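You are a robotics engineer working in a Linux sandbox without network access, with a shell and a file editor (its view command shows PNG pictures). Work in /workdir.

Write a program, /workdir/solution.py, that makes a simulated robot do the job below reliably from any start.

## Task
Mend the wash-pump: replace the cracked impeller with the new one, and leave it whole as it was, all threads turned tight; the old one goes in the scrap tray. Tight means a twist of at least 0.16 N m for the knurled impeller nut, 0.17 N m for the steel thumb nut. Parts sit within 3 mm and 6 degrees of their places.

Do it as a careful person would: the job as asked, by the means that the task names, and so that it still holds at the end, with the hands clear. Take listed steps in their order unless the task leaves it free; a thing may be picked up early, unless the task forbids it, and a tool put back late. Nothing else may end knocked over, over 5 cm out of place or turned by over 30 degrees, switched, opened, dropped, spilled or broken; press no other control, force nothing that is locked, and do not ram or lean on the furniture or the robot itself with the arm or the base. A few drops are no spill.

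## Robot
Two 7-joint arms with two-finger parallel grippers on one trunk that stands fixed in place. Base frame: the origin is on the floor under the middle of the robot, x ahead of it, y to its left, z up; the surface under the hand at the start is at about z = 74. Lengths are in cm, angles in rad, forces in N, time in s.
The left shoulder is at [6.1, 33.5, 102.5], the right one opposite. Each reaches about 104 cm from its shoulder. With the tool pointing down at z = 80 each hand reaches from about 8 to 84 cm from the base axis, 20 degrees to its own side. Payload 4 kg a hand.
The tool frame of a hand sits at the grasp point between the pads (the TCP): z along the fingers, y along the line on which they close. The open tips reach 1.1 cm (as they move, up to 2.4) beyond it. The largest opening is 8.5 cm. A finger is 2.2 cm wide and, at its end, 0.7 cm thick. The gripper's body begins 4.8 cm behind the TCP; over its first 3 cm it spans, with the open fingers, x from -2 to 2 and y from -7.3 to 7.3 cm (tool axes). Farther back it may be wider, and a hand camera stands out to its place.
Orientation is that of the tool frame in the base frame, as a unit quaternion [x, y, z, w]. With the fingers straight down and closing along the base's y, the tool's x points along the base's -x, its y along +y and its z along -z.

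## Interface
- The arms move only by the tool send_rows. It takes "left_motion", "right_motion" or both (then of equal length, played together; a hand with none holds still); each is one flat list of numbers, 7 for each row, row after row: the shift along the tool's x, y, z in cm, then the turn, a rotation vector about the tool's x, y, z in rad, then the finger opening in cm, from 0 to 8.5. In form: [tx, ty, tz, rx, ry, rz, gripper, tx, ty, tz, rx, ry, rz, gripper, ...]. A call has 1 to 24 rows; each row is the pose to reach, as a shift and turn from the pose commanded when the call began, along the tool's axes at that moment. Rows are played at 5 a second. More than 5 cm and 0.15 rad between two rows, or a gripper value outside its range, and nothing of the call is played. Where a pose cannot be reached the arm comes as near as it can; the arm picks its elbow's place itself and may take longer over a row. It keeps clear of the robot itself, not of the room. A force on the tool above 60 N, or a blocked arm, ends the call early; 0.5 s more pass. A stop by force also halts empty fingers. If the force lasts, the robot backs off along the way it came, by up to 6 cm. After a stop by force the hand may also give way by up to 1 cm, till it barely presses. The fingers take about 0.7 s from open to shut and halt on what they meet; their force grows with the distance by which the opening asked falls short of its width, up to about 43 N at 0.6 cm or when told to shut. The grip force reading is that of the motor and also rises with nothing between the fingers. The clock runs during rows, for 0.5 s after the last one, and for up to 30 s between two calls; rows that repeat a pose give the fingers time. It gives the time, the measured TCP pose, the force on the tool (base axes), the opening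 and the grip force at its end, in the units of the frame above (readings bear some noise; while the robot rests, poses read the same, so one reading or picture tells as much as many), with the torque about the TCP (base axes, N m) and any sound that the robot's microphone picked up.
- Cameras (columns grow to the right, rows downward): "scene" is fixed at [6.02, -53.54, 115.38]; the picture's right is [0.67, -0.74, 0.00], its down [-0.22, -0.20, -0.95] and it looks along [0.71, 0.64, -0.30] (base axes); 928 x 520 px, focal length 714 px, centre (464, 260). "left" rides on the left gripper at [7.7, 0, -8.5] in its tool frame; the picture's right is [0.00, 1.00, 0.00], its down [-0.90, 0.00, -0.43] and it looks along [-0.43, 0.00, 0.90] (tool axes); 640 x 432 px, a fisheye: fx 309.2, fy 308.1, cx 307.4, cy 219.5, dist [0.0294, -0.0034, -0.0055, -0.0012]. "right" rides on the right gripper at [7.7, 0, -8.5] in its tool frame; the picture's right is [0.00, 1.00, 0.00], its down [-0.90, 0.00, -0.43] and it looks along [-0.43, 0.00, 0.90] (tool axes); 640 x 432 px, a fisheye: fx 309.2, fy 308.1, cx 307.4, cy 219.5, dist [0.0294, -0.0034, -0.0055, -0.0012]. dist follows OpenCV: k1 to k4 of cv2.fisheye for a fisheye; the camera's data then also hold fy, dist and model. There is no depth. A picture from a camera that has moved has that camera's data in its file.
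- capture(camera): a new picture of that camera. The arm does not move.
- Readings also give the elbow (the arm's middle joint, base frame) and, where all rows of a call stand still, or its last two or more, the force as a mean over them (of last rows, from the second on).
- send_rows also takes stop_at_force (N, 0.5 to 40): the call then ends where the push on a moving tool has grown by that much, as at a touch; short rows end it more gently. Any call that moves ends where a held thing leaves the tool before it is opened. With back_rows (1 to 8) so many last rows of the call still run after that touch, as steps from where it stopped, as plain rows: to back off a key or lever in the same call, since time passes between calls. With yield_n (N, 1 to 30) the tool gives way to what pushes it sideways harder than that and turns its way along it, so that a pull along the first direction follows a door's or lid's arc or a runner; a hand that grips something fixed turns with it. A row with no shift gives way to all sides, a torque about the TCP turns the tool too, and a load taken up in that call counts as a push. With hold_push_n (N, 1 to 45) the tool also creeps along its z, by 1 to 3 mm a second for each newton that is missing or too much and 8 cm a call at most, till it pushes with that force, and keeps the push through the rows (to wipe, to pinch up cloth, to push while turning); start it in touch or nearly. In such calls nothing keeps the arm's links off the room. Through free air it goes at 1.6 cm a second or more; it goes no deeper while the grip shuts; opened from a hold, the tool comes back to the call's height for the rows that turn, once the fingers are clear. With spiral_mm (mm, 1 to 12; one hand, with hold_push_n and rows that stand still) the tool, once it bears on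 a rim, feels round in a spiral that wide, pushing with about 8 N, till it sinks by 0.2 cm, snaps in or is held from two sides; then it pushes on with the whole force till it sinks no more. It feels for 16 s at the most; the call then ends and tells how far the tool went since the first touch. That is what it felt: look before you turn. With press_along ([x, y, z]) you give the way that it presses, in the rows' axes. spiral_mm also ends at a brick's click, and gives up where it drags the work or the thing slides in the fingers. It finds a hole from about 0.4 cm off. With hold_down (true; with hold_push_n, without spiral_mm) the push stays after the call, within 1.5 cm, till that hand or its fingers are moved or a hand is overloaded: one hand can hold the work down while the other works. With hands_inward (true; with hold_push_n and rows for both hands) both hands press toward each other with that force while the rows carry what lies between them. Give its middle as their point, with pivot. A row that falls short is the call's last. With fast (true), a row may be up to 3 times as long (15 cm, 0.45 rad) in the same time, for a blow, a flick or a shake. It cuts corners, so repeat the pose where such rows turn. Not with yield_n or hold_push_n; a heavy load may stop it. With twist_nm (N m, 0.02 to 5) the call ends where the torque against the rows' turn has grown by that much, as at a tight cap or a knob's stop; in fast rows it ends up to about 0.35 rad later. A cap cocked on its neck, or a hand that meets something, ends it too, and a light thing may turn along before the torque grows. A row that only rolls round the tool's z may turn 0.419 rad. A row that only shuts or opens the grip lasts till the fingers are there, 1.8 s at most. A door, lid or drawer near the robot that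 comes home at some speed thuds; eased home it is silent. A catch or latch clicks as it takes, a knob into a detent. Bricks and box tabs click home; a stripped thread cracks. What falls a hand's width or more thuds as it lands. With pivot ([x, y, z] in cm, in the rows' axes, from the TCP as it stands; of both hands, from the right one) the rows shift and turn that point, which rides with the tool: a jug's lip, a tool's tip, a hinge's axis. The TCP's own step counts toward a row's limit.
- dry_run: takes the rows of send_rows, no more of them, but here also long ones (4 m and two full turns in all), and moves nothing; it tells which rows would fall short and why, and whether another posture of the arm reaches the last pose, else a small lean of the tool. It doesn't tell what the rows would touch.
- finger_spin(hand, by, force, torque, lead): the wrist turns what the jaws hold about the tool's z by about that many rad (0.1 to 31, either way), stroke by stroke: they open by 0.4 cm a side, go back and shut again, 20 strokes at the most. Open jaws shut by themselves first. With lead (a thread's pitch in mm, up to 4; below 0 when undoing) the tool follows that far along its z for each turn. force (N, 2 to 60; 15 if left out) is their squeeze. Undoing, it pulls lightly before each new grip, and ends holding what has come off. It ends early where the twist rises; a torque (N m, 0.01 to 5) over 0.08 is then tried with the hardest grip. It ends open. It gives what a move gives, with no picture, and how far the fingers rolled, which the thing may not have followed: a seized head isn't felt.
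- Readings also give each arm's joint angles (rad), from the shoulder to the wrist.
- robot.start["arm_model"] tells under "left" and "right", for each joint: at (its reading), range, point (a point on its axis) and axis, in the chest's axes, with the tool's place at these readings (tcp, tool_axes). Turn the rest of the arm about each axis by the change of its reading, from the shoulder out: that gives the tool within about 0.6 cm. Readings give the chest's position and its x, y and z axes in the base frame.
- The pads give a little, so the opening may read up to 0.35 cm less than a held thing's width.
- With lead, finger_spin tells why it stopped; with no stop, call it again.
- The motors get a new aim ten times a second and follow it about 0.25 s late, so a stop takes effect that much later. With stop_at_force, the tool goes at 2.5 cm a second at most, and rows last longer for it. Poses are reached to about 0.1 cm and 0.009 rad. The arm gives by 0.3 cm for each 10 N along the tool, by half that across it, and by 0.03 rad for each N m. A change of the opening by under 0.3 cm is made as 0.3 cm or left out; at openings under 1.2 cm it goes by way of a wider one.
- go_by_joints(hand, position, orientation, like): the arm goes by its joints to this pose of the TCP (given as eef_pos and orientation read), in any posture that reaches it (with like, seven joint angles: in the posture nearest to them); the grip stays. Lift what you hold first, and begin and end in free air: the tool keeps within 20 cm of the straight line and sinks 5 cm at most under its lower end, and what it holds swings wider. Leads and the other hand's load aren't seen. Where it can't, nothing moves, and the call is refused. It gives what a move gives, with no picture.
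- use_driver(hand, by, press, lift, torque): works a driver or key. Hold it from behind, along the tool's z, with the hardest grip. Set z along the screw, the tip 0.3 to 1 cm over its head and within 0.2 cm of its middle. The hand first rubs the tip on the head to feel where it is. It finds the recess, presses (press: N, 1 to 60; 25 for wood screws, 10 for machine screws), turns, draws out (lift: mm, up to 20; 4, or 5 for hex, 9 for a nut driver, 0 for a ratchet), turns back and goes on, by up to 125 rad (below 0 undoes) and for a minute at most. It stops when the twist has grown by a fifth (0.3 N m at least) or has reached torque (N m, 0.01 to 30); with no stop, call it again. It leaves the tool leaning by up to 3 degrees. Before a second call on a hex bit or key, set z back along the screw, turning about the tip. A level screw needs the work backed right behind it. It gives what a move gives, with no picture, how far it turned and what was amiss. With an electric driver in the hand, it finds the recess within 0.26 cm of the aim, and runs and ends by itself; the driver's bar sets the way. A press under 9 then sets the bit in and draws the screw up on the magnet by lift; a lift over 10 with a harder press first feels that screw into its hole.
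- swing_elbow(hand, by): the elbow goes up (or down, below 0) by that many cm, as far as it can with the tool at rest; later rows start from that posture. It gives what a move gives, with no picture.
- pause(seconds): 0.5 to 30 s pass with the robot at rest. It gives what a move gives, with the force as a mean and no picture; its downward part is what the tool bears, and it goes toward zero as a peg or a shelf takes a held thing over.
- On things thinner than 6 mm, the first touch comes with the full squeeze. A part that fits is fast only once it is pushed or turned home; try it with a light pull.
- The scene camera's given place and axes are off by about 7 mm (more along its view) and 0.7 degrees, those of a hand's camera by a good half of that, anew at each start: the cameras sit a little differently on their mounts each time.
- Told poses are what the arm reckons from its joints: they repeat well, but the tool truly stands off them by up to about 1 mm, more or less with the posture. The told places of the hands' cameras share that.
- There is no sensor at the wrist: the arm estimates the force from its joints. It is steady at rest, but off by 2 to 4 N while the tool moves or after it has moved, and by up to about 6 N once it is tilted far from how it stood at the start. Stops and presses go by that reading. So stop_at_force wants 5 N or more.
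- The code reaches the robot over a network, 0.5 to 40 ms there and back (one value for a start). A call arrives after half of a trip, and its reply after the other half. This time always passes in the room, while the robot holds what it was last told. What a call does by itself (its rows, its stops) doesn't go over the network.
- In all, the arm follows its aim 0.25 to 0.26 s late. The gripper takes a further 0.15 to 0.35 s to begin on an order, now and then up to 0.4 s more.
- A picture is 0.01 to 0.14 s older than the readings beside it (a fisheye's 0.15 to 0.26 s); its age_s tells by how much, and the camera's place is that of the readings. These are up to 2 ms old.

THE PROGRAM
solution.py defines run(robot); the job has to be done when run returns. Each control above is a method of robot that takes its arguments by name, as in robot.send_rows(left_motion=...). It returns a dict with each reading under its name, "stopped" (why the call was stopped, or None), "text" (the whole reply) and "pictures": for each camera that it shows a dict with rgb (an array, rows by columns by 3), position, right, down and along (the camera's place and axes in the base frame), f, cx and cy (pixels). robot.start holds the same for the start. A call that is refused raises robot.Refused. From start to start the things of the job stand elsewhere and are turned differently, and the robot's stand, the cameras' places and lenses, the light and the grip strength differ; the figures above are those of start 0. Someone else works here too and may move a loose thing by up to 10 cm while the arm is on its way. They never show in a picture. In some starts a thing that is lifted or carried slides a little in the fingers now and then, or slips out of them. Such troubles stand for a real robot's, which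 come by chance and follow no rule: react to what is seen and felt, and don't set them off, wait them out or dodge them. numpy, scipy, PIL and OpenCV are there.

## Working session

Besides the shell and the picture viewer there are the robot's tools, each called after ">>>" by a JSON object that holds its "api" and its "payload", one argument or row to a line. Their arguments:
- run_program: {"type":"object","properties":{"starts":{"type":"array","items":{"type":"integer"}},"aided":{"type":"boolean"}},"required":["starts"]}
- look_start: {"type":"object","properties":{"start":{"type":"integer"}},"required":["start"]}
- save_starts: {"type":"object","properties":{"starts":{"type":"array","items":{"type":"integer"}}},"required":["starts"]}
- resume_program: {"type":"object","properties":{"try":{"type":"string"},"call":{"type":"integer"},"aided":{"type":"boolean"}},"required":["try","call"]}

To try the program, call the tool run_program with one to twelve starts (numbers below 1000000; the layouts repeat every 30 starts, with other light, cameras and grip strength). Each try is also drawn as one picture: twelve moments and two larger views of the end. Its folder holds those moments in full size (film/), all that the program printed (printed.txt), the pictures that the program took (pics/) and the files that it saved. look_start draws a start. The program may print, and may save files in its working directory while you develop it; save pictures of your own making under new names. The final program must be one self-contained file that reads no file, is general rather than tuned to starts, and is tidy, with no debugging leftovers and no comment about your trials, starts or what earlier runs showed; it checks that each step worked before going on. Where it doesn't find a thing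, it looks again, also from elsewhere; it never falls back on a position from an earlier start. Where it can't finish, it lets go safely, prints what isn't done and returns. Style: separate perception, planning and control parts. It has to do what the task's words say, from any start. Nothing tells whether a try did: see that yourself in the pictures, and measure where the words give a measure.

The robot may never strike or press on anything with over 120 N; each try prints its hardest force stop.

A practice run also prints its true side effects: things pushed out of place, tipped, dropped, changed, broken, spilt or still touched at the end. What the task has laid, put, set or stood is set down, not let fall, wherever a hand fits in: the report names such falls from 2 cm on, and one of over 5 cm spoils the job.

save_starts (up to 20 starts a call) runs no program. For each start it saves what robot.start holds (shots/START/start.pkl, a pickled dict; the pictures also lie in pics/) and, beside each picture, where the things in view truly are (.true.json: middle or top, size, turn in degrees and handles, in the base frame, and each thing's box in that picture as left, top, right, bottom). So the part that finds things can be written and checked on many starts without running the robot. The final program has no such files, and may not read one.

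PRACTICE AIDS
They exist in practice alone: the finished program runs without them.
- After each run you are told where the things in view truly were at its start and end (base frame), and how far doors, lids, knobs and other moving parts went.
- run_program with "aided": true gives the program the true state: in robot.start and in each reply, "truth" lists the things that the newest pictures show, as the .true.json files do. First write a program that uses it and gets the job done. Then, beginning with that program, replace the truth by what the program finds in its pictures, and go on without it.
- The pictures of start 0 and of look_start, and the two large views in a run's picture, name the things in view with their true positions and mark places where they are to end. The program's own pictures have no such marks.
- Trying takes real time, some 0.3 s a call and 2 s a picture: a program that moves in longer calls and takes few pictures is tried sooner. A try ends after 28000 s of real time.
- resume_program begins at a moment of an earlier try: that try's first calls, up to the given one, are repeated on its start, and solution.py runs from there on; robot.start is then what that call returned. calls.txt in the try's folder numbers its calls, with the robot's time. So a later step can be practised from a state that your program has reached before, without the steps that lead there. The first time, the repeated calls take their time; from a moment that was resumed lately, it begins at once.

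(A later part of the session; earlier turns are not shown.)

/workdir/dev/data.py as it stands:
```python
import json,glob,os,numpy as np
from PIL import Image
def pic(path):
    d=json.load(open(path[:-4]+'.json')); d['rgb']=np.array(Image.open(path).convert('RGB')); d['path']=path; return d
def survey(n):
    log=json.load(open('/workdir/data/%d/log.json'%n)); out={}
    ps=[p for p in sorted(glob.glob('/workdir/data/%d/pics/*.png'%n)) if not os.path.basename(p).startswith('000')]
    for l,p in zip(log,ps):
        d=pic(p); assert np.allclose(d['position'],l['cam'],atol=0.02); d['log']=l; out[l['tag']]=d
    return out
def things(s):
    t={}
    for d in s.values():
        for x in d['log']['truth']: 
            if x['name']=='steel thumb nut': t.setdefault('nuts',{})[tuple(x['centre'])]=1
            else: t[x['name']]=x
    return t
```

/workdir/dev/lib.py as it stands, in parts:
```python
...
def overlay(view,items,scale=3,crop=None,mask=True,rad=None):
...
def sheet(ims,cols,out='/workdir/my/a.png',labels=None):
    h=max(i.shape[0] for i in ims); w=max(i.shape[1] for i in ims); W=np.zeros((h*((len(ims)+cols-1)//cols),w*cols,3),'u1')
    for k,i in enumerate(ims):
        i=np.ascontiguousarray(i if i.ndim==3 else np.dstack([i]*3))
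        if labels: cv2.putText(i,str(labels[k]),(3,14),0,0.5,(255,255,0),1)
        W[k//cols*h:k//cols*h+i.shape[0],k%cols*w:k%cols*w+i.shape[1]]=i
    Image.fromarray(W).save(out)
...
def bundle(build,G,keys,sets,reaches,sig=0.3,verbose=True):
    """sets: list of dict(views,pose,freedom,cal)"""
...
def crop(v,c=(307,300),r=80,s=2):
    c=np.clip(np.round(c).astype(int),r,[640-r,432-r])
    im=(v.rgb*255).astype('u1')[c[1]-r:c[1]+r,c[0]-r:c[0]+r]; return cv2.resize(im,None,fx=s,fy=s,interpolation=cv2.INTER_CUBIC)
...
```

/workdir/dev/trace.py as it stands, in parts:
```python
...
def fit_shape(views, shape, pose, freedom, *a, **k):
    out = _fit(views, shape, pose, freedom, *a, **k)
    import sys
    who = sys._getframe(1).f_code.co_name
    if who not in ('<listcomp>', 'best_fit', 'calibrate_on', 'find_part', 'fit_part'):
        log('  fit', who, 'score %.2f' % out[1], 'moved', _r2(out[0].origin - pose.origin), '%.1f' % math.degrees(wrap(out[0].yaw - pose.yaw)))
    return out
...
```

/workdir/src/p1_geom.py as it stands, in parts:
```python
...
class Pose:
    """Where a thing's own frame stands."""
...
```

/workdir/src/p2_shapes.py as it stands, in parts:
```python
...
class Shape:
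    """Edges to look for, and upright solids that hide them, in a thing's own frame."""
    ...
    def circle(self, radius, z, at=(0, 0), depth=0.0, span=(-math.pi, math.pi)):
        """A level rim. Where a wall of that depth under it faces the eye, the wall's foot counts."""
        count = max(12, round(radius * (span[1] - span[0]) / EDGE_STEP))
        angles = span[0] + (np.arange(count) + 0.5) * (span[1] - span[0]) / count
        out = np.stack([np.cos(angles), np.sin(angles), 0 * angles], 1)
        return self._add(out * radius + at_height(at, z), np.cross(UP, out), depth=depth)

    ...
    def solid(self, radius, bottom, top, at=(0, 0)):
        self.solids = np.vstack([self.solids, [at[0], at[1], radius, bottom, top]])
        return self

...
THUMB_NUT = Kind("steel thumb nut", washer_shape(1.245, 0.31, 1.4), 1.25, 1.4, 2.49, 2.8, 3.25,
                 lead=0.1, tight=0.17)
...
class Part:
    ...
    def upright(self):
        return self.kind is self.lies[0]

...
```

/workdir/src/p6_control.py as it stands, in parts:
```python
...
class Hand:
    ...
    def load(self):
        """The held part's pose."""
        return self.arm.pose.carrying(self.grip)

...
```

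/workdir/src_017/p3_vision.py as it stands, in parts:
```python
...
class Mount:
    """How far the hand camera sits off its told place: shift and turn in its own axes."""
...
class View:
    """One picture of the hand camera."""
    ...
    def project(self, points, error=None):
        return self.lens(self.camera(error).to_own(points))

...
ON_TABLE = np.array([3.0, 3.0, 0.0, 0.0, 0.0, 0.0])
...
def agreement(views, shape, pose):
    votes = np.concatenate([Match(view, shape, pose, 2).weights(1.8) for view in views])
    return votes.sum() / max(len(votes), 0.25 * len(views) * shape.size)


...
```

```bash
cd /workdir; cat src/p8_job.py; cat dev/trace.py; cat dev/q_flip.py
```

```text
# ----------------------------------------------------------------------------
# The job
# ----------------------------------------------------------------------------

ATTEMPTS = 6
MOST_STROKES = 13
ELBOW_DROP = 12.0
REST_PLACE = np.array([46.0, -32.0, TABLE + 38])
IDLE_PLACE = np.array([42.0, 36.0, TABLE + 38])
FEELING = [np.zeros(3)] + [0.13 * heading(angle) for angle in np.radians([0, 180, 90, 270])]


class Mechanic:
    """Takes the pump apart, changes the impeller and puts the pump together again."""

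    def __init__(self, robot):
        self.bench = Bench()
        self.idle_arm = Arm(robot, "left")
        self.arm = Arm(robot, "right")
        self.hand = Hand(self.arm, self.bench)
        self.scout = Scout(self.hand)
        self.whole_pump = Part(PUMP, np.zeros(3), fitted=False)
        self.home = None            # where the pump stood at first

    def steps(self):
        bench = self.bench
        inner = [bench.new_impeller, bench.collar, bench.impeller_nut, bench.ring, bench.cover]
        return [("look over the table", self.look_over_table, None),
                ("make room for the work", self.make_room, self.whole_pump),
                *((f"take off the {part.name}", self.take_off, part) for part in bench.kept),
                ("put the cracked impeller in the scrap tray", self.scrap, bench.old_impeller),
                *((f"fit the {part.name}", self.fit, part) for part in inner + bench.thumb_nuts),
                ("put the pump back in its place", self.put_pump_back, self.whole_pump),
                ("look over the finished pump", self.inspect, None)]

    def persist(self, action, part):
        """Does one step, and after a mishap does it again."""
        for attempt in range(ATTEMPTS):
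            try:
                if attempt:
                    self.recover(part)
                return action(part) if part else action()
            except Mishap as mishap:
                reason = f"{part.name}: {mishap}" if part else str(mishap)
                print(f"Trying again ({reason}).")
        raise Failure(reason)

    def recover(self, part):
        """Gets the part out of the hand and finds out where it is."""
        hand = self.hand
        if part is self.whole_pump and hand.part in (None, part):
            if hand.holding:
                hand.unburden()
            hand.back_off()
            self.scout.study_pump()
            return
        held, site = hand.part, self.arm.position
        if hand.holding and not held.fitted:
            self.put_down(held, self.bench.berth_for(held))
        else:
            last = hand.load if held else None
            hand.back_off()
            if held is not None:
                self.scout.search(held, last)
        self.scout.check_round(site)

    # The pump as a whole

    def look_over_table(self):
        idle = self.idle_arm
        idle.move(IDLE_PLACE, Stance(idle.stance.yaw + wrap(-0.5 - idle.stance.yaw)))
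        self.arm.unwind(REST_PLACE, 2.6)
        self.scout.survey()
        self.home = self.bench.pump

    def make_room(self, pump):
        """Sets the pump level and within easy reach, with the new impeller clear of it and a berth for each part."""
        bench, spare = self.bench, self.bench.new_impeller
        for _ in range(5):
            self.scout.find_new_impeller()
            if bench.pump_stands_well():
                bench.berths = bench.lay_out(bench.pump)
                return
            place = bench.choose_work_place()
            if place is None and not bench.pump.level:
                place = bench.choose_side_place()
            if place is not None:
                self.carry_pump(pump, place)
                continue
            berth = bench.choose_spare_berth() if bench.pump.level else None
            if berth is None:
                break
            self.take(spare, berth)
            self.put_down(spare, berth)
            self.scout.study_pump()
        raise Failure("there is no room to work")

    def carry_pump(self, pump, place):
        """Lifts the pump by its inlet pipe, with the elbow swung out to spare the shoulder, and sets it down."""
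        bench, hand, arm = self.bench, self.hand, self.arm
        stance = bench.pump_stance(place)
        upright = Stance(stance.yaw).toward(stance, 0.4 / stance.slant)
        hand.travel(grasp_point(bench.pump, PUMP, stance) + UP * HOVER, upright, PUMP.gap)
        if not self.scout.track_pump(arm.look()):
            raise Mishap("it is not where it was")
        start = bench.pump
        arm.swing_elbow(-ELBOW_DROP)
        arm.move(grasp_point(start, PUMP, stance) + UP * HOVER, stance)
        hand.descend_on(pump, start, stance)
        hand.close_on(pump, Pose.upright(start.to_world(UP * PIPE_TOP) - UP * PIPE_TOP, start.yaw))
        under = bench.highest_along(start.origin, place, PUMP_RADIUS + 0.5, pump=False)
        hand.heave(max(under, TABLE if start.level else TABLE + IMPELLER.height) + 1.0)
        turn = np.clip(wrap(self.home.yaw - start.yaw), -0.2, 0.2)
        arm.move(arm.position + at_height(place - hand.load.origin, 0.0), arm.stance.turned(turn), step=1.2)
        bench.pump = Pose.upright(place, start.yaw + turn)
        hand.unburden()
        hand.back_off()
        arm.move(arm.position, upright.turned(turn))
        arm.swing_elbow(3 * ELBOW_DROP)
        self.scout.study_pump()

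    def put_pump_back(self, pump):
        home = at_height(self.home.to_world(UP * 6.0), TABLE)
        for _ in range(3):
            now = self.bench.pump
            if flat_distance(now.origin, home) < 2.5 and abs(wrap(now.yaw - self.home.yaw)) < 0.3:
                return
            self.carry_pump(pump, home)
        raise Failure("the pump does not stay in its place")

    def inspect(self):
        self.scout.study_pump()
        for part in [self.bench.cover, *self.bench.thumb_nuts]:
            if not self.scout.sees_on_pump(part, self.scout.views):
                raise Failure(f"the {part.name} is not seen on its seat")

    # Single parts

    def take(self, part, berth=None):
        """Gets the part into the hand, clear of the pump or the table and turned as the berth needs it."""
        bench, hand, arm = self.bench, self.hand, self.arm
        if part.fitted and part.kind.lead:
            self.unscrew(part)
            if berth is not None:
                arm.roll(arm.stance.yaw - hand.stance_for(berth).yaw)
        elif part.fitted:
            stance = self.scout.hover_at_seat(part, lambda _: bench.taking_stance(part, arm.stance.yaw, berth))
            hand.descend_on(part, bench.seat_of(part), stance)
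            hand.close_on(part, bench.seat_of(part))
        else:
            stance = self.scout.hover_over(part, berth)
            hand.descend_on(part, part.pose, stance)
            hand.close_on(part, part.pose)
        self.lift_off(part)

    def lift_off(self, part):
        self.hand.lift(TABLE + PIN_TOP + 0.7 - self.hand.load.origin[2] if part.fitted else 0.9)
        part.fitted, part.pose, part.blocked = False, None, []

    def put_down(self, part, place):
        hand = self.hand
        hand.bring(place + UP * CRUISE, hand.stance_for(place))
        if hand.lower_onto(TABLE) > 0.8:
            self.arm.shift(UP * HOVER)
            self.bench.spoilt.append((place, part.kind.radius + 4.0))
            raise Mishap("something lies on its berth")
        part.pose = Pose.upright(at_height(hand.load.origin, TABLE), hand.load.yaw)
        hand.back_off()
        self.scout.sees_standing(part)

    def tip_over(self, part):
        """Swings the hand up till it is nearly level and lets the held part topple, to stand it upright."""
        hand, arm = self.hand, self.arm
        place, level = self.bench.tipping_place(part)
        hand.bring(place + UP * CRUISE, Stance(level.yaw))
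        arm.move(place + UP * (TIPPING_HEIGHT + 3.0), level)
        arm.shift(-UP * (arm.position[2] - TABLE - TIPPING_HEIGHT), step=0.25, touch=10.0)
        hand.back_off()
        arm.move(arm.position, Stance(level.yaw))
        self.scout.search(part, Pose.upright(place))

    def take_off(self, part):
        if part.fitted:
            berth = self.bench.berth_for(part)
            self.take(part, berth)
            self.put_down(part, berth)

    def scrap(self, part):
        bench, hand = self.bench, self.hand
        if part.pose is not None and bench.in_tray(part.pose.origin):
            return
        self.take(part)
        for _ in range(3):
            spot, stance = bench.scrap_stance(hand.grip, self.arm.stance.yaw)
            hand.bring(spot + UP * HOVER, stance)
            if self.scout.track_tray():
                break
        else:
            raise Mishap("the tray is not where it was")
        if hand.lower_onto(TABLE + TRAY_FLOOR) > 1.0:
            self.arm.shift(UP * HOVER)
            raise Mishap("it does not get down into the tray")
        part.pose = Pose.upright(at_height(hand.load.origin, TABLE + TRAY_FLOOR))
        hand.back_off()
        if not self.scout.sees_in_tray(part):
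            self.scout.search(part, part.pose)
            raise Mishap("it is not seen in the tray")

    def fit(self, part):
        if not part.fitted:
            self.take(part)
            if self.arm.stance.slant > 0.05 and part.kind is not IMPELLER:
                raise Mishap("it is held askew")
            self.set_on_pump(part)
        if part.kind.lead:
            self.screw_down(part)
        self.hand.back_off()
        self.scout.confirm_on_pump(part)

    def set_on_pump(self, part):
        """Lowers the held part onto its seat, or a nut onto the start of its thread."""
        bench, hand = self.bench, self.hand
        part.turns = THREAD_TURNS
        for _ in range(3):
            stance = bench.fitting_stance(part, hand.load, self.arm.stance)
            hand.bring(at_height(bench.seat_of(part).origin, TABLE + PIN_TOP + 0.8), stance)
            view = self.arm.look()
            if self.scout.sees_slide(view):
                raise Mishap("it has slid in the fingers")
            if self.scout.track_pump(view):
                break
        else:
            raise Mishap("the pump is not where it was")
        seat = bench.seat_of(part).origin
        stance = bench.fitting_stance(part, hand.load, self.arm.stance)
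        for offset in FEELING:
            hand.bring(at_height(seat + offset, TABLE + PIN_TOP + 0.4), stance)
            if hand.lower_onto(seat[2]) < 0.2:
                part.fitted = True
                return
            self.arm.shift(UP * (TABLE + PIN_TOP + 0.4 - hand.load.origin[2]), step=0.5)
        raise Mishap("it does not go on")

    # Nuts

    def reach_round(self, nut, way):
        stance = self.scout.hover_at_seat(nut, lambda seat: stroke_start(seat.origin, way))
        self.hand.descend_on(nut, self.bench.seat_of(nut), stance)

    def regrip(self, nut, way, centred):
        """Gets ready for another stroke, with a new look if the hand was off the nut's axis."""
        if centred:
            self.hand.let_go()
            self.hand.wind_back(nut, way)
        else:
            self.hand.back_off()
            self.reach_round(nut, way)

    def unscrew(self, nut):
        hand = self.hand
        self.reach_round(nut, -1)
        for stroke in range(MOST_STROKES):
            hand.close_on(nut, self.bench.seat_of(nut), None if stroke else HARD_SQUEEZE)
            centred = hand.turn_nut(-1)
            if nut.turns > THREAD_TURNS + 0.05 and hand.pulls_free():
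                return
            self.regrip(nut, -1, centred)
        hand.back_off()
        self.scout.search(nut, self.bench.seat_of(nut))
        raise Mishap("it does not come off its thread")

    def screw_down(self, nut):
        """Runs the nut down its thread, then turns on with a hard grip till the pads slip on it."""
        hand = self.hand
        if hand.part is None:
            self.reach_round(nut, 1)
        for _ in range(MOST_STROKES):
            if hand.part is None:
                hand.close_on(nut, self.bench.seat_of(nut), HARD_SQUEEZE if nut.turns < 0.2 else None)
            before = nut.turns
            centred = hand.turn_nut(1)
            if before > THREAD_TURNS - 2 >= nut.turns and hand.pulls_free():
                nut.turns = THREAD_TURNS
                self.lift_off(nut)
                raise Mishap("it does not take its thread")
            if nut.turns < -1.3:
                hand.let_go()
                twist = hand.measure_twist(nut)
                print(f"The {nut.name} takes a twist of {twist:.2f} N m.")
                if twist > nut.kind.tight + 0.03:
                    nut.turns = 0.0
                    return
            self.regrip(nut, 1, centred)
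        raise Failure(f"the {nut.name} does not get tight")

    def withdraw(self):
        """Sets down what is still held and takes the hand out of the way."""
        if self.hand.part is not None:
            self.recover(self.hand.part)
        self.hand.travel(REST_PLACE, Stance(-1.0))


def run(robot):
    mechanic = Mechanic(robot)
    steps = mechanic.steps()
    try:
        while steps:
            mechanic.persist(*steps[0][1:])
            steps.pop(0)
        print("The pump is mended.")
    except (Failure, robot.Refused) as reason:
        print(f"Stopped: {reason}.")
        print("Not done:", "; ".join(name for name, _, _ in steps) + ".")
    try:
        mechanic.withdraw()
    except (Mishap, Failure, robot.Refused) as reason:
        print(f"The hand could not be taken clear: {reason}.")


# ---- development only ----
import os, pickle, time, json, functools
_T0 = time.time(); _S = {'calls': 0, 'truth': {}, 't': 0.0, 'pics': 0}
_f = open('trace.txt', 'w'); _r = open('rows.txt', 'w')
def log(*a):
    print('%4d %6.1f' % (_S['calls'], _S['t']), *a, file=_f, flush=True)
def _r2(v, n=2): return '[' + ' '.join('%.*f' % (n, x) for x in v) + ']'
class _Robot:
    def __init__(s, robot): s._r = robot; s.start = robot.start; s.Refused = robot.Refused
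    def __getattr__(s, name):
        def call(**k):
            if _S['t'] > _CONF.get('tmax', 2700) or time.time() - _T0 > _CONF.get('rmax', 7500): raise TimeoutError('dev limit')
            r = getattr(s._r, name)(**k); _S['calls'] += 1
            if name == 'capture':
                _S['pics'] += 1
                log('  pic', _S['pics'])
                if 'truth' in r: _S['truth'] = r['truth']
                return r
            _S['t'] = r['t']; m = k.get('right_motion', [])
            if 'truth' in r: _S['truth'] = r['truth']
            print(_S['calls'], r['t'], name, len(m) // 7, _r2(m[-7:]), k.get('stop_at_force', ''), 'p', r['right_eef_pos'], 'F', r['right_wrist_force'], 'M', r['right_moment'], 'op', r['right_opening'], r['right_grip_force'], 'q', _r2(r['right_joint angles']).replace(' ', ','), (r['stopped'] or '')[:70], ' '.join(l for l in r['text'].split('\n') if 'sound' in l or 'heard' in l or 'short' in l)[:150], file=_r, flush=True)
            return r
        return call
_NAMES = {'steel thumb nut': 'steel thumb nut', 'cover': 'pump cover', 'pump': 'wash pump motor'}
def _true(part, near):
    name = part.name if 'impeller' in part.name else _NAMES.get(part.kind.name, part.kind.name)
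    c = [t for t in _S['truth'] if t.get('name') == name and 'centre' in t]
    if not c: return ''
    t = min(c, key=lambda t: flat_distance(t['centre'], near))
    return 'true %s %d/%d' % (t['centre'], t.get('yaw', 0), t.get('tilt', 0))
def _fmt(x):
    if isinstance(x, Part): return x.name
    if isinstance(x, Pose): return 'P%s %.1f/%.1f' % (_r2(x.origin), math.degrees(x.yaw), math.degrees(x.tilt))
    if isinstance(x, Stance): return 'S(%.2f %.2f)' % (x.yaw, x.slant)
    if isinstance(x, np.ndarray): return _r2(x.ravel()[:6])
    if isinstance(x, (float, np.floating)): return '%.3f' % x
    if isinstance(x, tuple): return ' '.join(map(_fmt, x))
    if isinstance(x, (View, list, dict)) or callable(x): return ''
    return str(x)
def _hook(cls, name, extra=None):
    f = getattr(cls, name)
    def g(self, *a, **k):
        part = self.part if isinstance(self, Hand) else None
        try: out = f(self, *a, **k)
        except Exception as e:
            log('!', name, _fmt(a), repr(e)[:150]); raise
        log(name, _fmt(a), '->', _fmt(out), extra(self, part, *a) if extra else '')
        return out
    setattr(cls, name, g)
def _hand(h, part, *a):
    part = h.part or part or next((x for x in a if isinstance(x, Part)), None); r = h.arm.reading
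    return 'p%s F%s op %s %s %s' % (r['right_eef_pos'], r['right_wrist_force'], r['right_opening'], r['right_grip_force'], ('turns %.2f ' % part.turns if part.kind.lead else '') + _true(part, h.arm.position) if part else '')
for _n in ('close_on', 'heave', 'unburden', 'lift', 'lower_onto', 'turn_nut', 'pulls_free', 'measure_twist', 'back_off'): _hook(Hand, _n, _hand)
for _n in ('study_pump', 'track_pump'): _hook(Scout, _n, lambda s, *a: _fmt(s.bench.pump) + ' ' + _true(Part(PUMP, [0, 0, 0]), s.bench.pump.origin) + (' mount ' + _r2(s.arm.mount.error, 3) if len(a) == 1 else ''))
for _n in ('sees_standing', 'search', 'sees_on_pump', 'find_loose'): _hook(Scout, _n, lambda s, _, part, *a: _fmt(part.pose) + ' lie %d ' % part.lies.index(part.kind) + _true(part, s.arm.position))
for _n in ('seek_tray', 'track_tray'): _hook(Scout, _n, lambda s, *a: _fmt(s.bench.tray))
for _n in ('check_round', 'sees_slide', 'sees_in_tray', 'hover_over', 'hover_at_seat'): _hook(Scout, _n)
for _n in ('swing_elbow', 'unwind'): _hook(Arm, _n, lambda a, *k: '%s %s' % (a.reading['right_elbow'], a.reading['right_joint angles']))
for _n in ('carry_pump', 'tip_over', 'put_down', 'recover'): _hook(Mechanic, _n)
for _n in ('fitting_stance', 'tipping_place', 'pump_stance', 'scrap_stance'): _hook(Bench, _n)
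_fit = fit_shape
def fit_shape(views, shape, pose, freedom, *a, **k):
    out = _fit(views, shape, pose, freedom, *a, **k)
    import sys
    who = sys._getframe(1).f_code.co_name
    if who not in ('<listcomp>', 'best_fit', 'calibrate_on', 'find_part', 'fit_part'):
        log('  fit', who, 'score %.2f' % out[1], 'moved', _r2(out[0].origin - pose.origin), '%.1f' % math.degrees(wrap(out[0].yaw - pose.yaw)))
    return out
_cal = calibrate_on
def calibrate_on(*a):
    out = _cal(*a); log('  calibrate', _fmt(out)); return out
_print = print
def _pose(p): return None if p is None else (p.origin, p.axes)
def _unpose(p): return None if p is None else Pose(*p)
def _save(m, index):
    b = m.bench
    pickle.dump(dict(index=index, mount=m.arm.mount.error, asked=m.arm.asked_opening, pump=_pose(b.pump), tray=_pose(b.tray), home=_pose(m.home), table=b.table and vars(b.table),
                     parts=[(p.fitted, p.turns, _pose(p.pose), b.berths.get(p)) for p in b.parts], calls=_S['calls']), open('state_%02d.pkl' % index, 'wb'))
def _load(m, path):
    d = pickle.load(open(path, 'rb')); b = m.bench
    m.arm.mount.error = d['mount']; m.arm.asked_opening = d['asked']; b.pump = _unpose(d['pump']); b.tray = _unpose(d['tray']); m.home = _unpose(d['home'])
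    b.table = TableMap.__new__(TableMap); vars(b.table).update(d['table'])
    for p, (fitted, turns, pose, berth) in zip(b.parts, d['parts']):
        p.fitted, p.turns, p.pose = fitted, turns, _unpose(pose)
        if berth is not None: b.berths[p] = berth
    _S['calls'] = d['calls']
    return d['index']
_CONF = json.load(open('/workdir/dev/conf.json'))
_steps = Mechanic.steps
def _dev_steps(m):
    if _CONF.get('probe'): exec(open(_CONF['probe']).read(), globals())
    steps = _steps(m); first = 0
    if _CONF.get('state') and m.arm.reading['t'] > 1: first = _load(m, _CONF['state'])
    m._index = first; m._names = [s[0] for s in steps]
    return steps[first:_CONF.get('last', 99) + 1]
Mechanic.steps = _dev_steps
_persist = Mechanic.persist
def _dev_persist(m, action, part):
    _save(m, m._index); log('== STEP', m._index, m._names[m._index], '(%d s)' % (time.time() - _T0)); m._index += 1
    return _persist(m, action, part)
Mechanic.persist = _dev_persist
_run = run
def run(robot):
    _S['truth'] = robot.start.get('truth', [])
    try: _run(_Robot(robot))
    except TimeoutError: print('DEV LIMIT')
    finally: log('== END (%d s)' % (time.time() - _T0))
_fp = fit_part
def fit_part(views, kind, pose):
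    out = _fp(views, kind, pose)
    import sys
    who = sys._getframe(1).f_code.co_name
    if who != 'find_part': log('  fit', who, 'score %.2f' % out[1], 'moved', _r2(out[0].origin - pose.origin), '%.1f' % math.degrees(wrap(out[0].yaw - pose.yaw)))
    return out
_fpart = find_part
def find_part(views, kind, last, *a):
    out = _fpart(views, kind, last, *a)
    if out[0] is not None: log('  found', 'h%.1f' % kind.height, kind.leans[0], _fmt(out))
    return out
def _probe(m, part):
    nut = m.bench.thumb_nuts[0]
    for k in range(5):
        if nut.upright:
            shape = nut.kind.shape
            nut.kind = replace(nut.lies[1 if k == 0 else 2], shape=shape, yaws=(0.0,), ways=24, grip=2.7, leans=(-0.75,) if k == 0 else (-0.2,)); nut.lies.append(nut.kind)
        m.take(nut); del nut.lies[3:]
        m.tip_over(nut)
Mechanic.take_off = _probe
```

```bash
cd /workdir; cat dev/lib.py dev/st.py dev/ed.py dev/maxf.py; ls runs; ls runs/024_start3 runs/024_start3/pics; cat runs/024_start3/printed.txt | tail -40
```

```text
import sys,glob,time,math
sys.path.insert(0,'/workdir/dev')
from data import *
import cv2
for f in sorted(glob.glob('/workdir/src/p[0-5]*.py')): exec(compile(open(f).read(),f,'exec'))
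def overlay(view,items,scale=3,crop=None,mask=True,rad=None):
    im=(view.rgb*255).astype('u1').copy()
    if mask: im[view.clear<0.5]=(im[view.clear<0.5]*0.6+[0,0,80]).astype('u1')
    im=cv2.resize(im,None,fx=scale,fy=scale,interpolation=cv2.INTER_CUBIC); allp=[]
    for shape,pose in items:
        m=Match(view,shape,pose,2); w=m.weights(1.8); allp+=list(m.pixels)
        for p,x in zip(m.pixels,w):
            cv2.circle(im,tuple(int(round(c)) for c in (p+0.5)*scale-0.5),1,(0,255,0) if x>0.4 else (255,0,255),-1)
    if rad and allp:
        a=np.array(allp); c=((a.min(0)+a.max(0))/2).astype(int); c=np.clip(c,rad,[640-rad,432-rad]); crop=(c[0]-rad,c[1]-rad,c[0]+rad,c[1]+rad)
    if crop: im=im[crop[1]*scale:crop[3]*scale,crop[0]*scale:crop[2]*scale]
    return im
def sheet(ims,cols,out='/workdir/my/a.png',labels=None):
    h=max(i.shape[0] for i in ims); w=max(i.shape[1] for i in ims); W=np.zeros((h*((len(ims)+cols-1)//cols),w*cols,3),'u1')
    for k,i in enumerate(ims):
        i=np.ascontiguousarray(i if i.ndim==3 else np.dstack([i]*3))
        if labels: cv2.putText(i,str(labels[k]),(3,14),0,0.5,(255,255,0),1)
        W[k//cols*h:k//cols*h+i.shape[0],k%cols*w:k%cols*w+i.shape[1]]=i
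    Image.fromarray(W).save(out)
def true_pump(s):
    t=things(s); n=np.array(list(t['nuts']))[:3]; c=n.mean(0); z=np.cross(n[1]-n[0],n[2]-n[0]); z/=np.linalg.norm(z)*np.sign(z[2])
    x=c-n[0]; x-=z*(x@z); x/=np.linalg.norm(x)
    want=heading(math.radians(t['pump cover']['yaw']+270))
    x=max([(c-k)/np.linalg.norm(c-k) for k in n],key=lambda v:v@want); x-=z*(x@z); x/=np.linalg.norm(x)
    return Pose(c-10.9*z,np.array([x,np.cross(z,x),z]).T)
class Frozen:
    """keeps sample counts the same while sizes are varied"""
    def __init__(s): s.rec=[]; s.play=None
    def __call__(s,x,*a):
        if s.play is None: s.rec.append(_round(x)); return s.rec[-1]
        return s.play.pop(0)
_round=round
def bundle(build,G,keys,sets,reaches,sig=0.3,verbose=True):
    """sets: list of dict(views,pose,freedom,cal)"""
    global round
    for reach in reaches:
        fr=Frozen(); round=fr; base=build(G); var=[]
        for k in keys:
            fr.play=list(fr.rec); var.append(build({**G,k:G[k]+1e-3}))
        round=_round
        K=len(keys); N=np.eye(K)/sig**2; b=np.zeros(K); back=[]
        for S in sets:
            m=S['views'][0].mount; spread=np.concatenate([S['freedom'],Mount.SPREAD*S['cal']]); free=np.flatnonzero(spread); F=len(free)
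            A=np.zeros((F+K,F+K)); r=np.zeros(F+K); A[:F,:F]=np.diag(1/spread[free]**2); r[:F]=-np.concatenate([np.zeros(6),m.error])[free]/spread[free]**2
            for v in S['views']:
                pose=S['pose']; eye=pose.to_own(v.camera().origin); M=Match(v,base,pose,reach)
                if not len(M.points): continue
                o=base.outline(eye); idx=np.flatnonzero(~base.hidden(o,eye)); idx=idx[v.shows(v.project(pose.to_world(o[idx]))[None])[0]]
                J=[M.shift(pose.nudged(p[:6]),m.error+p[6:])*1e3 for p in np.eye(12)[free]*1e-3]
                for sh in var:
                    d=sh.outline(eye)[idx]-o[idx]; d[np.abs(d).max(1)>0.01]=0
                    J.append(((v.project(pose.to_world(o[idx]+d))-M.pixels)*M.normals).sum(1)*1e3)
                J=np.array(J); W=J*M.weights(0.6*reach); A+=W@J.T; r+=W@M.offsets
            Ai=np.linalg.inv(A[:F,:F]); N+=A[F:,F:]-A[F:,:F]@Ai@A[:F,F:]; b+=r[F:]-A[F:,:F]@Ai@r[:F]; back.append((Ai,A[:F,F:],r[:F],free))
        dg=np.linalg.solve(N,b) if K else np.zeros(0)
        for k,d in zip(keys,dg): G[k]+=d
        for S,(Ai,B,r,free) in zip(sets,back):
            st=np.zeros(12); st[free]=Ai@(r-B@dg); S['pose']=S['pose'].nudged(st[:6]); m=S['views'][0].mount; m.error=m.error+st[6:]
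    if verbose: print({k:_round(float(G[k]),3) for k in keys})
FLAT=[n for n in range(30) if n not in (0,3,6,7,8,18,19,20,22,27,29)]
def runviews(run,calls,mount=None):
    """views of a traced run by call number"""
    mount=mount or Mount(); op={}
    for l in open('/workdir/runs/%s/rows.txt'%run):
        w=l.split(); op[int(w[0])]=float(w[w.index('op')+1])
    ps=sorted((p for p in glob.glob('/workdir/runs/%s/pics/*_right.png'%run) if not os.path.basename(p).startswith('000')),key=lambda p:int(os.path.basename(p).split('_')[0]))
    cs=[int(l.split()[0]) for l in open('/workdir/runs/%s/trace.txt'%run) if ' pic ' in l]
    return [View(pic(ps[cs.index(c)]),op[c-1],mount) for c in calls]
def piccalls(run): return [int(l.split()[0]) for l in open('/workdir/runs/%s/trace.txt'%run) if ' pic ' in l]
def crop(v,c=(307,300),r=80,s=2):
    c=np.clip(np.round(c).astype(int),r,[640-r,432-r])
    im=(v.rgb*255).astype('u1')[c[1]-r:c[1]+r,c[0]-r:c[0]+r]; return cv2.resize(im,None,fx=s,fy=s,interpolation=cv2.INTER_CUBIC)
def runmount(run):
    l=[l for l in open('/workdir/runs/%s/trace.txt'%run) if ' mount ' in l][-1]; m=Mount(); m.error=np.array([float(x) for x in l.split(' mount ')[1].strip('[] \n').split()]); return m
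import pickle
def load_bench(path):
    d=pickle.load(open(path,'rb')); b=Bench(); U=lambda p: None if p is None else Pose(*p)
    b.pump=U(d['pump']); b.tray=U(d['tray']); b.table=TableMap.__new__(TableMap); vars(b.table).update(d['table'])
    for p,(fitted,turns,pose,berth) in zip(b.parts,d['parts']):
        p.fitted,p.turns,p.pose=fitted,turns,U(pose)
        if berth is not None: b.berths[p]=berth
    return b
def draw(b,extra=(),paths=(),s=3):
    im=np.zeros(GRID.shape[:2]+(3,),'u1'); im[b.table.to_edge>0]=(150,110,60); im[b.table.to_clutter==0]=(220,220,220); im[~cells_near(SHOULDER,PART_REACH)]//=2
    im=cv2.resize(im,None,fx=s,fy=s,interpolation=cv2.INTER_NEAREST)
    P=lambda p:(int((p[1]-GRID[0,0,1])/CELL*s),int((p[0]-GRID[0,0,0])/CELL*s))
    cv2.polylines(im,[np.array([P(b.pump.to_world([*c,0])) for c in PLATE_CORNERS])],True,(255,255,0)); cv2.circle(im,P(b.pump.origin),int(7.2/CELL*s),(255,255,0))
    for n in b.thumb_nuts: cv2.circle(im,P(b.seat_of(n).origin),3,(255,255,0),-1)
    cv2.polylines(im,[np.array([P(b.tray.to_world([x,y,0])) for x,y in ((6,5),(6,-5),(-6,-5),(-6,5))])],True,(255,0,0))
    for p in b.parts:
        if p.pose is not None: cv2.circle(im,P(p.pose.origin),int(p.kind.radius/CELL*s),(255,255,255))
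        elif p in b.berths: cv2.circle(im,P(b.berths[p]),int(p.kind.radius/CELL*s),(0,255,255))
    for e in extra: cv2.circle(im,P(e),4,(0,255,0),-1)
    for w in paths:
        for q in w: cv2.circle(im,P(q),2,(int(np.clip((q[2]-76)*20,0,255)),255-int(np.clip((q[2]-76)*20,0,255)),255),-1)
    return np.ascontiguousarray(im[::-1,::-1][int(12/CELL*s):-int(10/CELL*s),int(20/CELL*s):-int(14/CELL*s)])
def sub(path,a,b,n=1):
    path='/workdir/src/'+path if '/' not in path else path
    s=open(path).read(); assert s.count(a)==n,(path,a,s.count(a)); open(path,'w').write(s.replace(a,b))
def between(path,start,end,new):
    path='/workdir/src/'+path if '/' not in path else path
    s=open(path).read(); i=s.index(start); j=len(s) if end is None else s.index(end,i); open(path,'w').write(s[:i]+new+s[j:])
import sys,re,glob
for r in sys.argv[1:]:
    out=[]
    for l in open(r+'/rows.txt'):
        m=re.search(r' F \[(.*?)\]',l); F=[float(x) for x in m.group(1).split(',')]
        h=(F[0]**2+F[1]**2)**.5
        if h>9 or F[2]>14 or 'heard' in l or 'short' in l: out.append(l.split()[0]+':'+m.group(1).replace(' ','')+(' '+l[l.index('heard'):][:20].strip() if 'heard' in l else '')+(' short' if 'short' in l else ''))
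    print(r,len(out),*out[:14])
003_start2
004_start2
005_start2
005_start4
006_start0
006_start1
006_start18
006_start22
006_start27
006_start8
007_start1
008_start1
009_start1
010_start0
010_start1
010_start10
010_start11
010_start2
010_start3
010_start4
010_start5
010_start6
010_start7
010_start8
010_start9
011_start12
011_start13
011_start14
011_start15
011_start16
011_start17
011_start18
011_start19
011_start20
011_start21
011_start22
011_start23
012_start24
012_start25
012_start26
012_start27
012_start28
012_start29
013_start1
013_start2
013_start3
014_start13
014_start19
015_start0
015_start13
015_start19
015_start27
016_start1
016_start19
016_start5
016_start9
017_start0
017_start13
017_start16
017_start2
017_start25
017_start26
017_start28
017_start3
017_start4
017_start6
017_start7
017_start8
018_start3
019_start38
021_start3
022_start3
023_start0
023_start10
023_start11
023_start12
023_start13
023_start14
023_start15
023_start17
023_start19
023_start28
023_start5
023_start6
024_start3
runs/024_start3:
calls.txt
film
film.png
pics
printed.txt
rows.txt
solution.py
state_03.pkl
trace.txt

runs/024_start3/pics:
150_right.json
150_right.png
161_right.json
161_right.png
182_right.json
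182_right.png
185_right.json
185_right.png
188_right.json
188_right.png
192_right.json
192_right.png
196_right.json
196_right.png
Trying again (thumb nut 2: the arm does not get there).
Trying again (thumb nut 2: the arm does not get there).
Trying again (thumb nut 2: the arm does not get there).
Trying again (thumb nut 2: the arm does not get there).
Trying again (thumb nut 2: the arm does not get there).
Trying again (thumb nut 2: the arm does not get there).
Stopped: thumb nut 2: the arm does not get there.
Not done: take off the thumb nut 2.
```

```bash
cd /workdir; cat runs/024_start3/trace.txt | head -70; cat dev/data.py
```

```text
 120    0.0 == STEP 3 take off the thumb nut 2 (320 s)
 129  251.5   pic 1
 129  251.5   fit sees_standing score 0.81 moved [0.20 0.14 0.00] 0.0
 129  251.5 sees_standing thumb nut 1 -> True P[74.58 -27.51 74.00] -170.0/0.0 lie 3 true [74.5, -27.8, 74.7] -88/0
 129  251.5 hover_over thumb nut 1 None -> S(-5.06 0.75) 
 135  259.3 close_on thumb nut 1 P[74.58 -27.51 74.00] -170.0/0.0 -> None p[74.32, -28.13, 76.77] F[-1.1, -0.2, -1.6] op 2.48 20.6 turns 6.88 true [74.4, -27.7, 74.7] -88/0
 136  260.4 lift 0.900 -> None p[74.29, -28.08, 77.7] F[-1.0, 0.0, -0.1] op 2.48 21.1 turns 6.88 true [74.4, -27.7, 75.6] -88/0
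 136  260.4 tipping_place thumb nut 1 -> [60.80 -31.60 74.00] S(-3.11 1.32) 
 143  277.1 back_off  -> None p[60.84, -31.58, 81.46] F[4.7, 1.2, -1.3] op 3.29 0.0 turns 6.88 true [61.5, -31.8, 74.7] 153/180
 148  287.0   pic 2
 151  290.8   pic 3
 154  294.8   pic 4
 157  298.6   pic 5
 157  298.6   found h1.4 -0.7 P[61.54 -31.57 74.00] 0.0/0.0 0.705
 157  298.6   found h1.4 -0.75 P[61.52 -31.56 74.00] 0.0/0.0 0.647
 157  298.6 find_loose thumb nut 1  P[60.80 -31.60 74.00] 0.0/0.0 18.000  -> True P[61.54 -31.57 74.00] 0.0/0.0 lie 0 true [61.5, -31.8, 74.7] 153/180
 157  298.6 search thumb nut 1 P[60.80 -31.60 74.00] 0.0/0.0 -> None P[61.54 -31.57 74.00] 0.0/0.0 lie 0 true [61.5, -31.8, 74.7] 153/180
 157  298.6 tip_over thumb nut 1 -> None 
 161  305.7   pic 6
 161  305.7   fit sees_standing score 0.66 moved [-0.24 0.01 0.00] 0.0
 161  305.7 sees_standing thumb nut 1 -> True P[61.30 -31.57 74.00] 0.0/0.0 lie 3 true [61.5, -31.8, 74.7] 153/180
 161  305.7 hover_over thumb nut 1 None -> S(-0.52 0.20) 
 165  311.3 close_on thumb nut 1 P[61.30 -31.57 74.00] 0.0/0.0 -> None p[61.16, -31.43, 76.88] F[-1.1, 0.1, -1.4] op 2.42 20.8 turns 6.88 true [61.6, -31.7, 74.7] 152/180
 166  312.4 lift 0.900 -> None p[61.24, -31.43, 77.86] F[-0.4, -1.3, -1.6] op 2.42 20.8 turns 6.88 true [61.6, -31.7, 75.7] 152/179
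 166  312.4 tipping_place thumb nut 1 -> [60.80 -31.60 74.00] S(-3.11 1.32) 
 174  329.6 back_off  -> None p[60.74, -31.64, 81.03] F[2.5, 2.4, -1.6] op 3.33 0.2 turns 6.88 true [60.5, -31.6, 74.7] -116/0
 181  339.9 ! search thumb nut 1 P[60.80 -31.60 74.00] 0.0/0.0 Mishap('the arm does not get there')
 181  339.9 ! tip_over thumb nut 1 Mishap('the arm does not get there')
 183  341.6 back_off  -> None p[60.68, -31.72, 94.61] F[-1.3, 0.2, -1.0] op 8.5 0.2 
 188  345.3 ! check_round [60.82 -31.66 92.31] Mishap('the arm does not get there')
 188  345.3 ! recover thumb nut 2 Mishap('the arm does not get there')
 190  347.0 back_off  -> None p[59.92, -31.63, 96.9] F[-0.9, 0.0, -1.3] op 8.5 0.0 
 195  350.7 ! check_round [60.12 -31.47 94.70] Mishap('the arm does not get there')
 195  350.7 ! recover thumb nut 2 Mishap('the arm does not get there')
 197  352.2 back_off  -> None p[59.42, -31.94, 97.91] F[-0.7, 0.6, 1.4] op 8.5 0.1 
 202  356.0 ! check_round [59.50 -31.82 96.81] Mishap('the arm does not get there')
 202  356.0 ! recover thumb nut 2 Mishap('the arm does not get there')
 204  357.4 back_off  -> None p[58.89, -32.24, 98.86] F[-2.5, 0.3, -1.2] op 8.5 0.0 
 209  361.1 ! check_round [58.96 -32.15 97.70] Mishap('the arm does not get there')
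 209  361.1 ! recover thumb nut 2 Mishap('the arm does not get there')
 211  362.6 back_off  -> None p[58.36, -32.66, 99.74] F[-0.2, -1.1, 0.3] op 8.5 0.2 
 216  366.3 ! check_round [58.45 -32.57 98.60] Mishap('the arm does not get there')
 216  366.3 ! recover thumb nut 2 Mishap('the arm does not get there')
 218  371.8 == END (483 s)
import json,glob,os,numpy as np
from PIL import Image
def pic(path):
    d=json.load(open(path[:-4]+'.json')); d['rgb']=np.array(Image.open(path).convert('RGB')); d['path']=path; return d
def survey(n):
    log=json.load(open('/workdir/data/%d/log.json'%n)); out={}
    ps=[p for p in sorted(glob.glob('/workdir/data/%d/pics/*.png'%n)) if not os.path.basename(p).startswith('000')]
    for l,p in zip(log,ps):
        d=pic(p); assert np.allclose(d['position'],l['cam'],atol=0.02); d['log']=l; out[l['tag']]=d
    return out
def things(s):
    t={}
    for d in s.values():
        for x in d['log']['truth']: 
            if x['name']=='steel thumb nut': t.setdefault('nuts',{})[tuple(x['centre'])]=1
            else: t[x['name']]=x
    return t
```

```bash
cd /workdir; cat > dev/t_inv.py <<'E'
exec(open('/workdir/dev/lib.py').read())
import pickle
m=Mount(); m.error=pickle.load(open('/workdir/runs/022_start3/state_03.pkl','rb'))['mount']
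P='/workdir/runs/024_start3/pics/%d_right.png'
print(sorted(os.listdir('/workdir/runs/024_start3/pics')))
ids=[150,161,182,185,188,192,196]
vs=[View(pic(P%i),o,m) for i,o in zip(ids,[3.25,3.25,8.5,8.5,8.5,8.5,3.25])]
for v in vs: print(v.told.origin.round(1))
ims=[]
for v in vs:
    p=np.array([74.55,-27.6,74.7]) if v is vs[0] else np.array([61.5,-31.6,74.7])
    ims.append(crop(v,v.project(p),40,4))
sheet(ims,4)
E
python3 dev/t_inv.py; cat runs/024_start3/pics/150_right.json | head -30; grep -n capture runs/024_start3/calls.txt | tail -12
```

```text
['150_right.json', '150_right.png', '161_right.json', '161_right.png', '182_right.json', '182_right.png', '185_right.json', '185_right.png', '188_right.json', '188_right.png', '192_right.json', '192_right.png', '196_right.json', '196_right.png']
[ 66.7 -27.4  89.8]
[ 70.2 -39.   82.4]
[ 57.1 -38.4 105.4]
[ 67.2 -35.7 104.7]
[ 65.4 -25.5 104. ]
[ 55.  -26.6 103.3]
[ 53.3 -27.   88.2]
{"position": [66.66, -27.39, 89.75], "right": [0.0436, 0.9991, -0.0005], "down": [0.902, -0.0391, 0.4299], "along": [0.4296, -0.0192, -0.9029], "f": 309.2, "cx": 307.4, "cy": 219.5, "fy": 308.1, "dist": [0.0294, -0.0034, -0.0055, -0.0012], "model": "fisheye", "age_s": 0.218}45:45 77.7 s capture
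48:48 81.6 s capture
51:51 85.4 s capture
56:56 95.6 s capture
67:67 119.2 s capture
120:120 236.2 s capture
129:129 251.5 s capture
148:148 287.0 s capture
151:151 290.9 s capture
154:154 294.8 s capture
157:157 298.6 s capture
161:161 305.7 s capture
```

View /workdir/my/a.png

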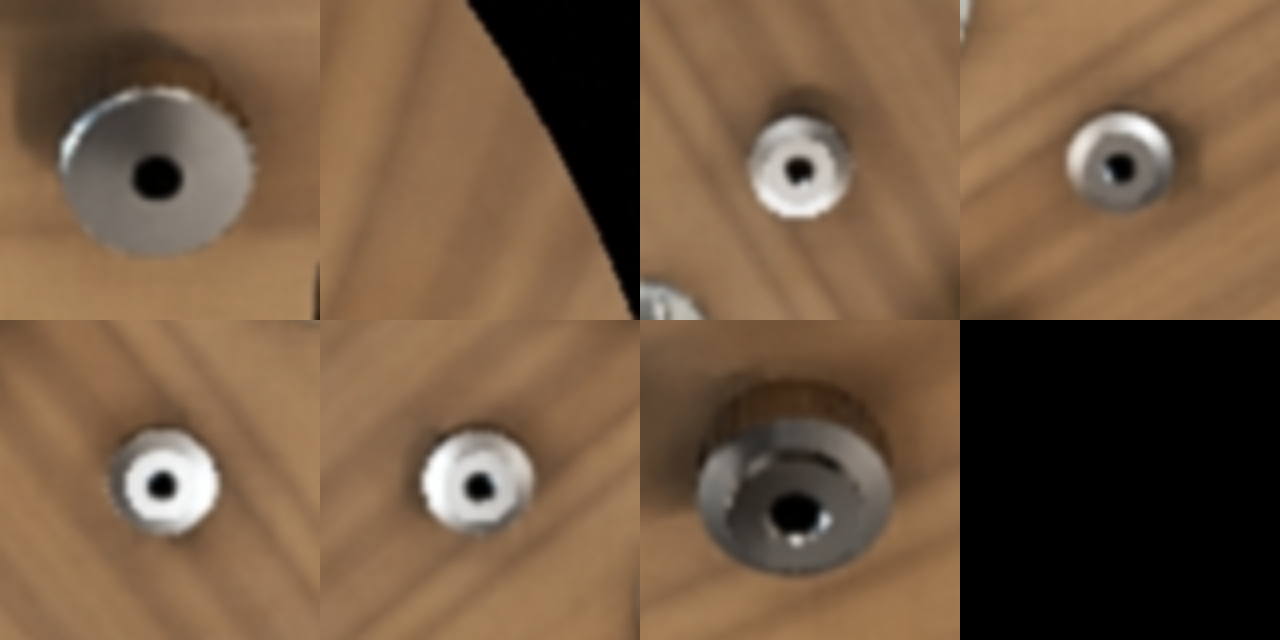

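```bash
cd /workdir; cat >> dev/t_inv.py <<'E'
V=vs[2:]
def build(G): return Shape().circle(G['rb'],1.4).circle(G['ri'],1.4).circle(G['rd'],G['zd']).solid(G['rb'],0,1.4).solid(G['rd'],0,G['zd'])
G=dict(rb=0.85,ri=0.33,rd=1.245,zd=1.0)
S=dict(views=V,pose=Pose.upright([61.52,-31.6,74]),freedom=ON_TABLE,cal=False)
bundle(build,G,list(G),[S],(3,2,2,2))
sh=build(G); print(S['pose'].origin)
for name,views,p in (('inv',V[:4],[61.52,-31.6,74]),('inv close',V[4:],[61.52,-31.6,74]),('up close',vs[:1],[74.55,-27.6,74])):
    for k,s in (('up',THUMB_NUT.shape),('inv',sh),('boss',Shape().circle(G['rb'],1.4))):
        q,sc=fit_shape(views,s,Pose.upright(p),ON_TABLE); print(name,k,q.origin.round(2),round(sc,2),[round(agreement([v],s,q),2) for v in views])
sheet([overlay(v,[(sh,S['pose'])],5,rad=32) for v in V],3)
E
python3 dev/t_inv.py | tail -12
```

```text
[ 53.3 -27.   88.2]
{'rb': 0.864, 'ri': 0.32, 'rd': 1.269, 'zd': 1.065}
[ 61.52681477 -31.5844838   74.        ]
inv up [ 61.54 -31.57  74.  ] 0.7 [np.float64(0.86), np.float64(0.69), np.float64(0.77), np.float64(0.49)]
inv inv [ 61.53 -31.57  74.  ] 0.73 [np.float64(0.77), np.float64(0.75), np.float64(0.82), np.float64(0.58)]
inv boss [ 61.52 -31.55  74.  ] 0.57 [np.float64(0.58), np.float64(0.55), np.float64(0.68), np.float64(0.48)]
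inv close up [ 61.3  -31.57  74.  ] 0.66 [np.float64(0.66)]
inv close inv [ 61.5  -31.68  74.  ] 0.67 [np.float64(0.67)]
inv close boss [ 61.58 -31.71  74.  ] 0.45 [np.float64(0.45)]
up close up [ 74.39 -27.68  74.  ] 0.85 [np.float64(0.85)]
up close inv [ 74.55 -27.69  74.  ] 0.49 [np.float64(0.49)]
up close boss [ 74.78 -27.51  74.  ] 0.25 [np.float64(0.25)]
```

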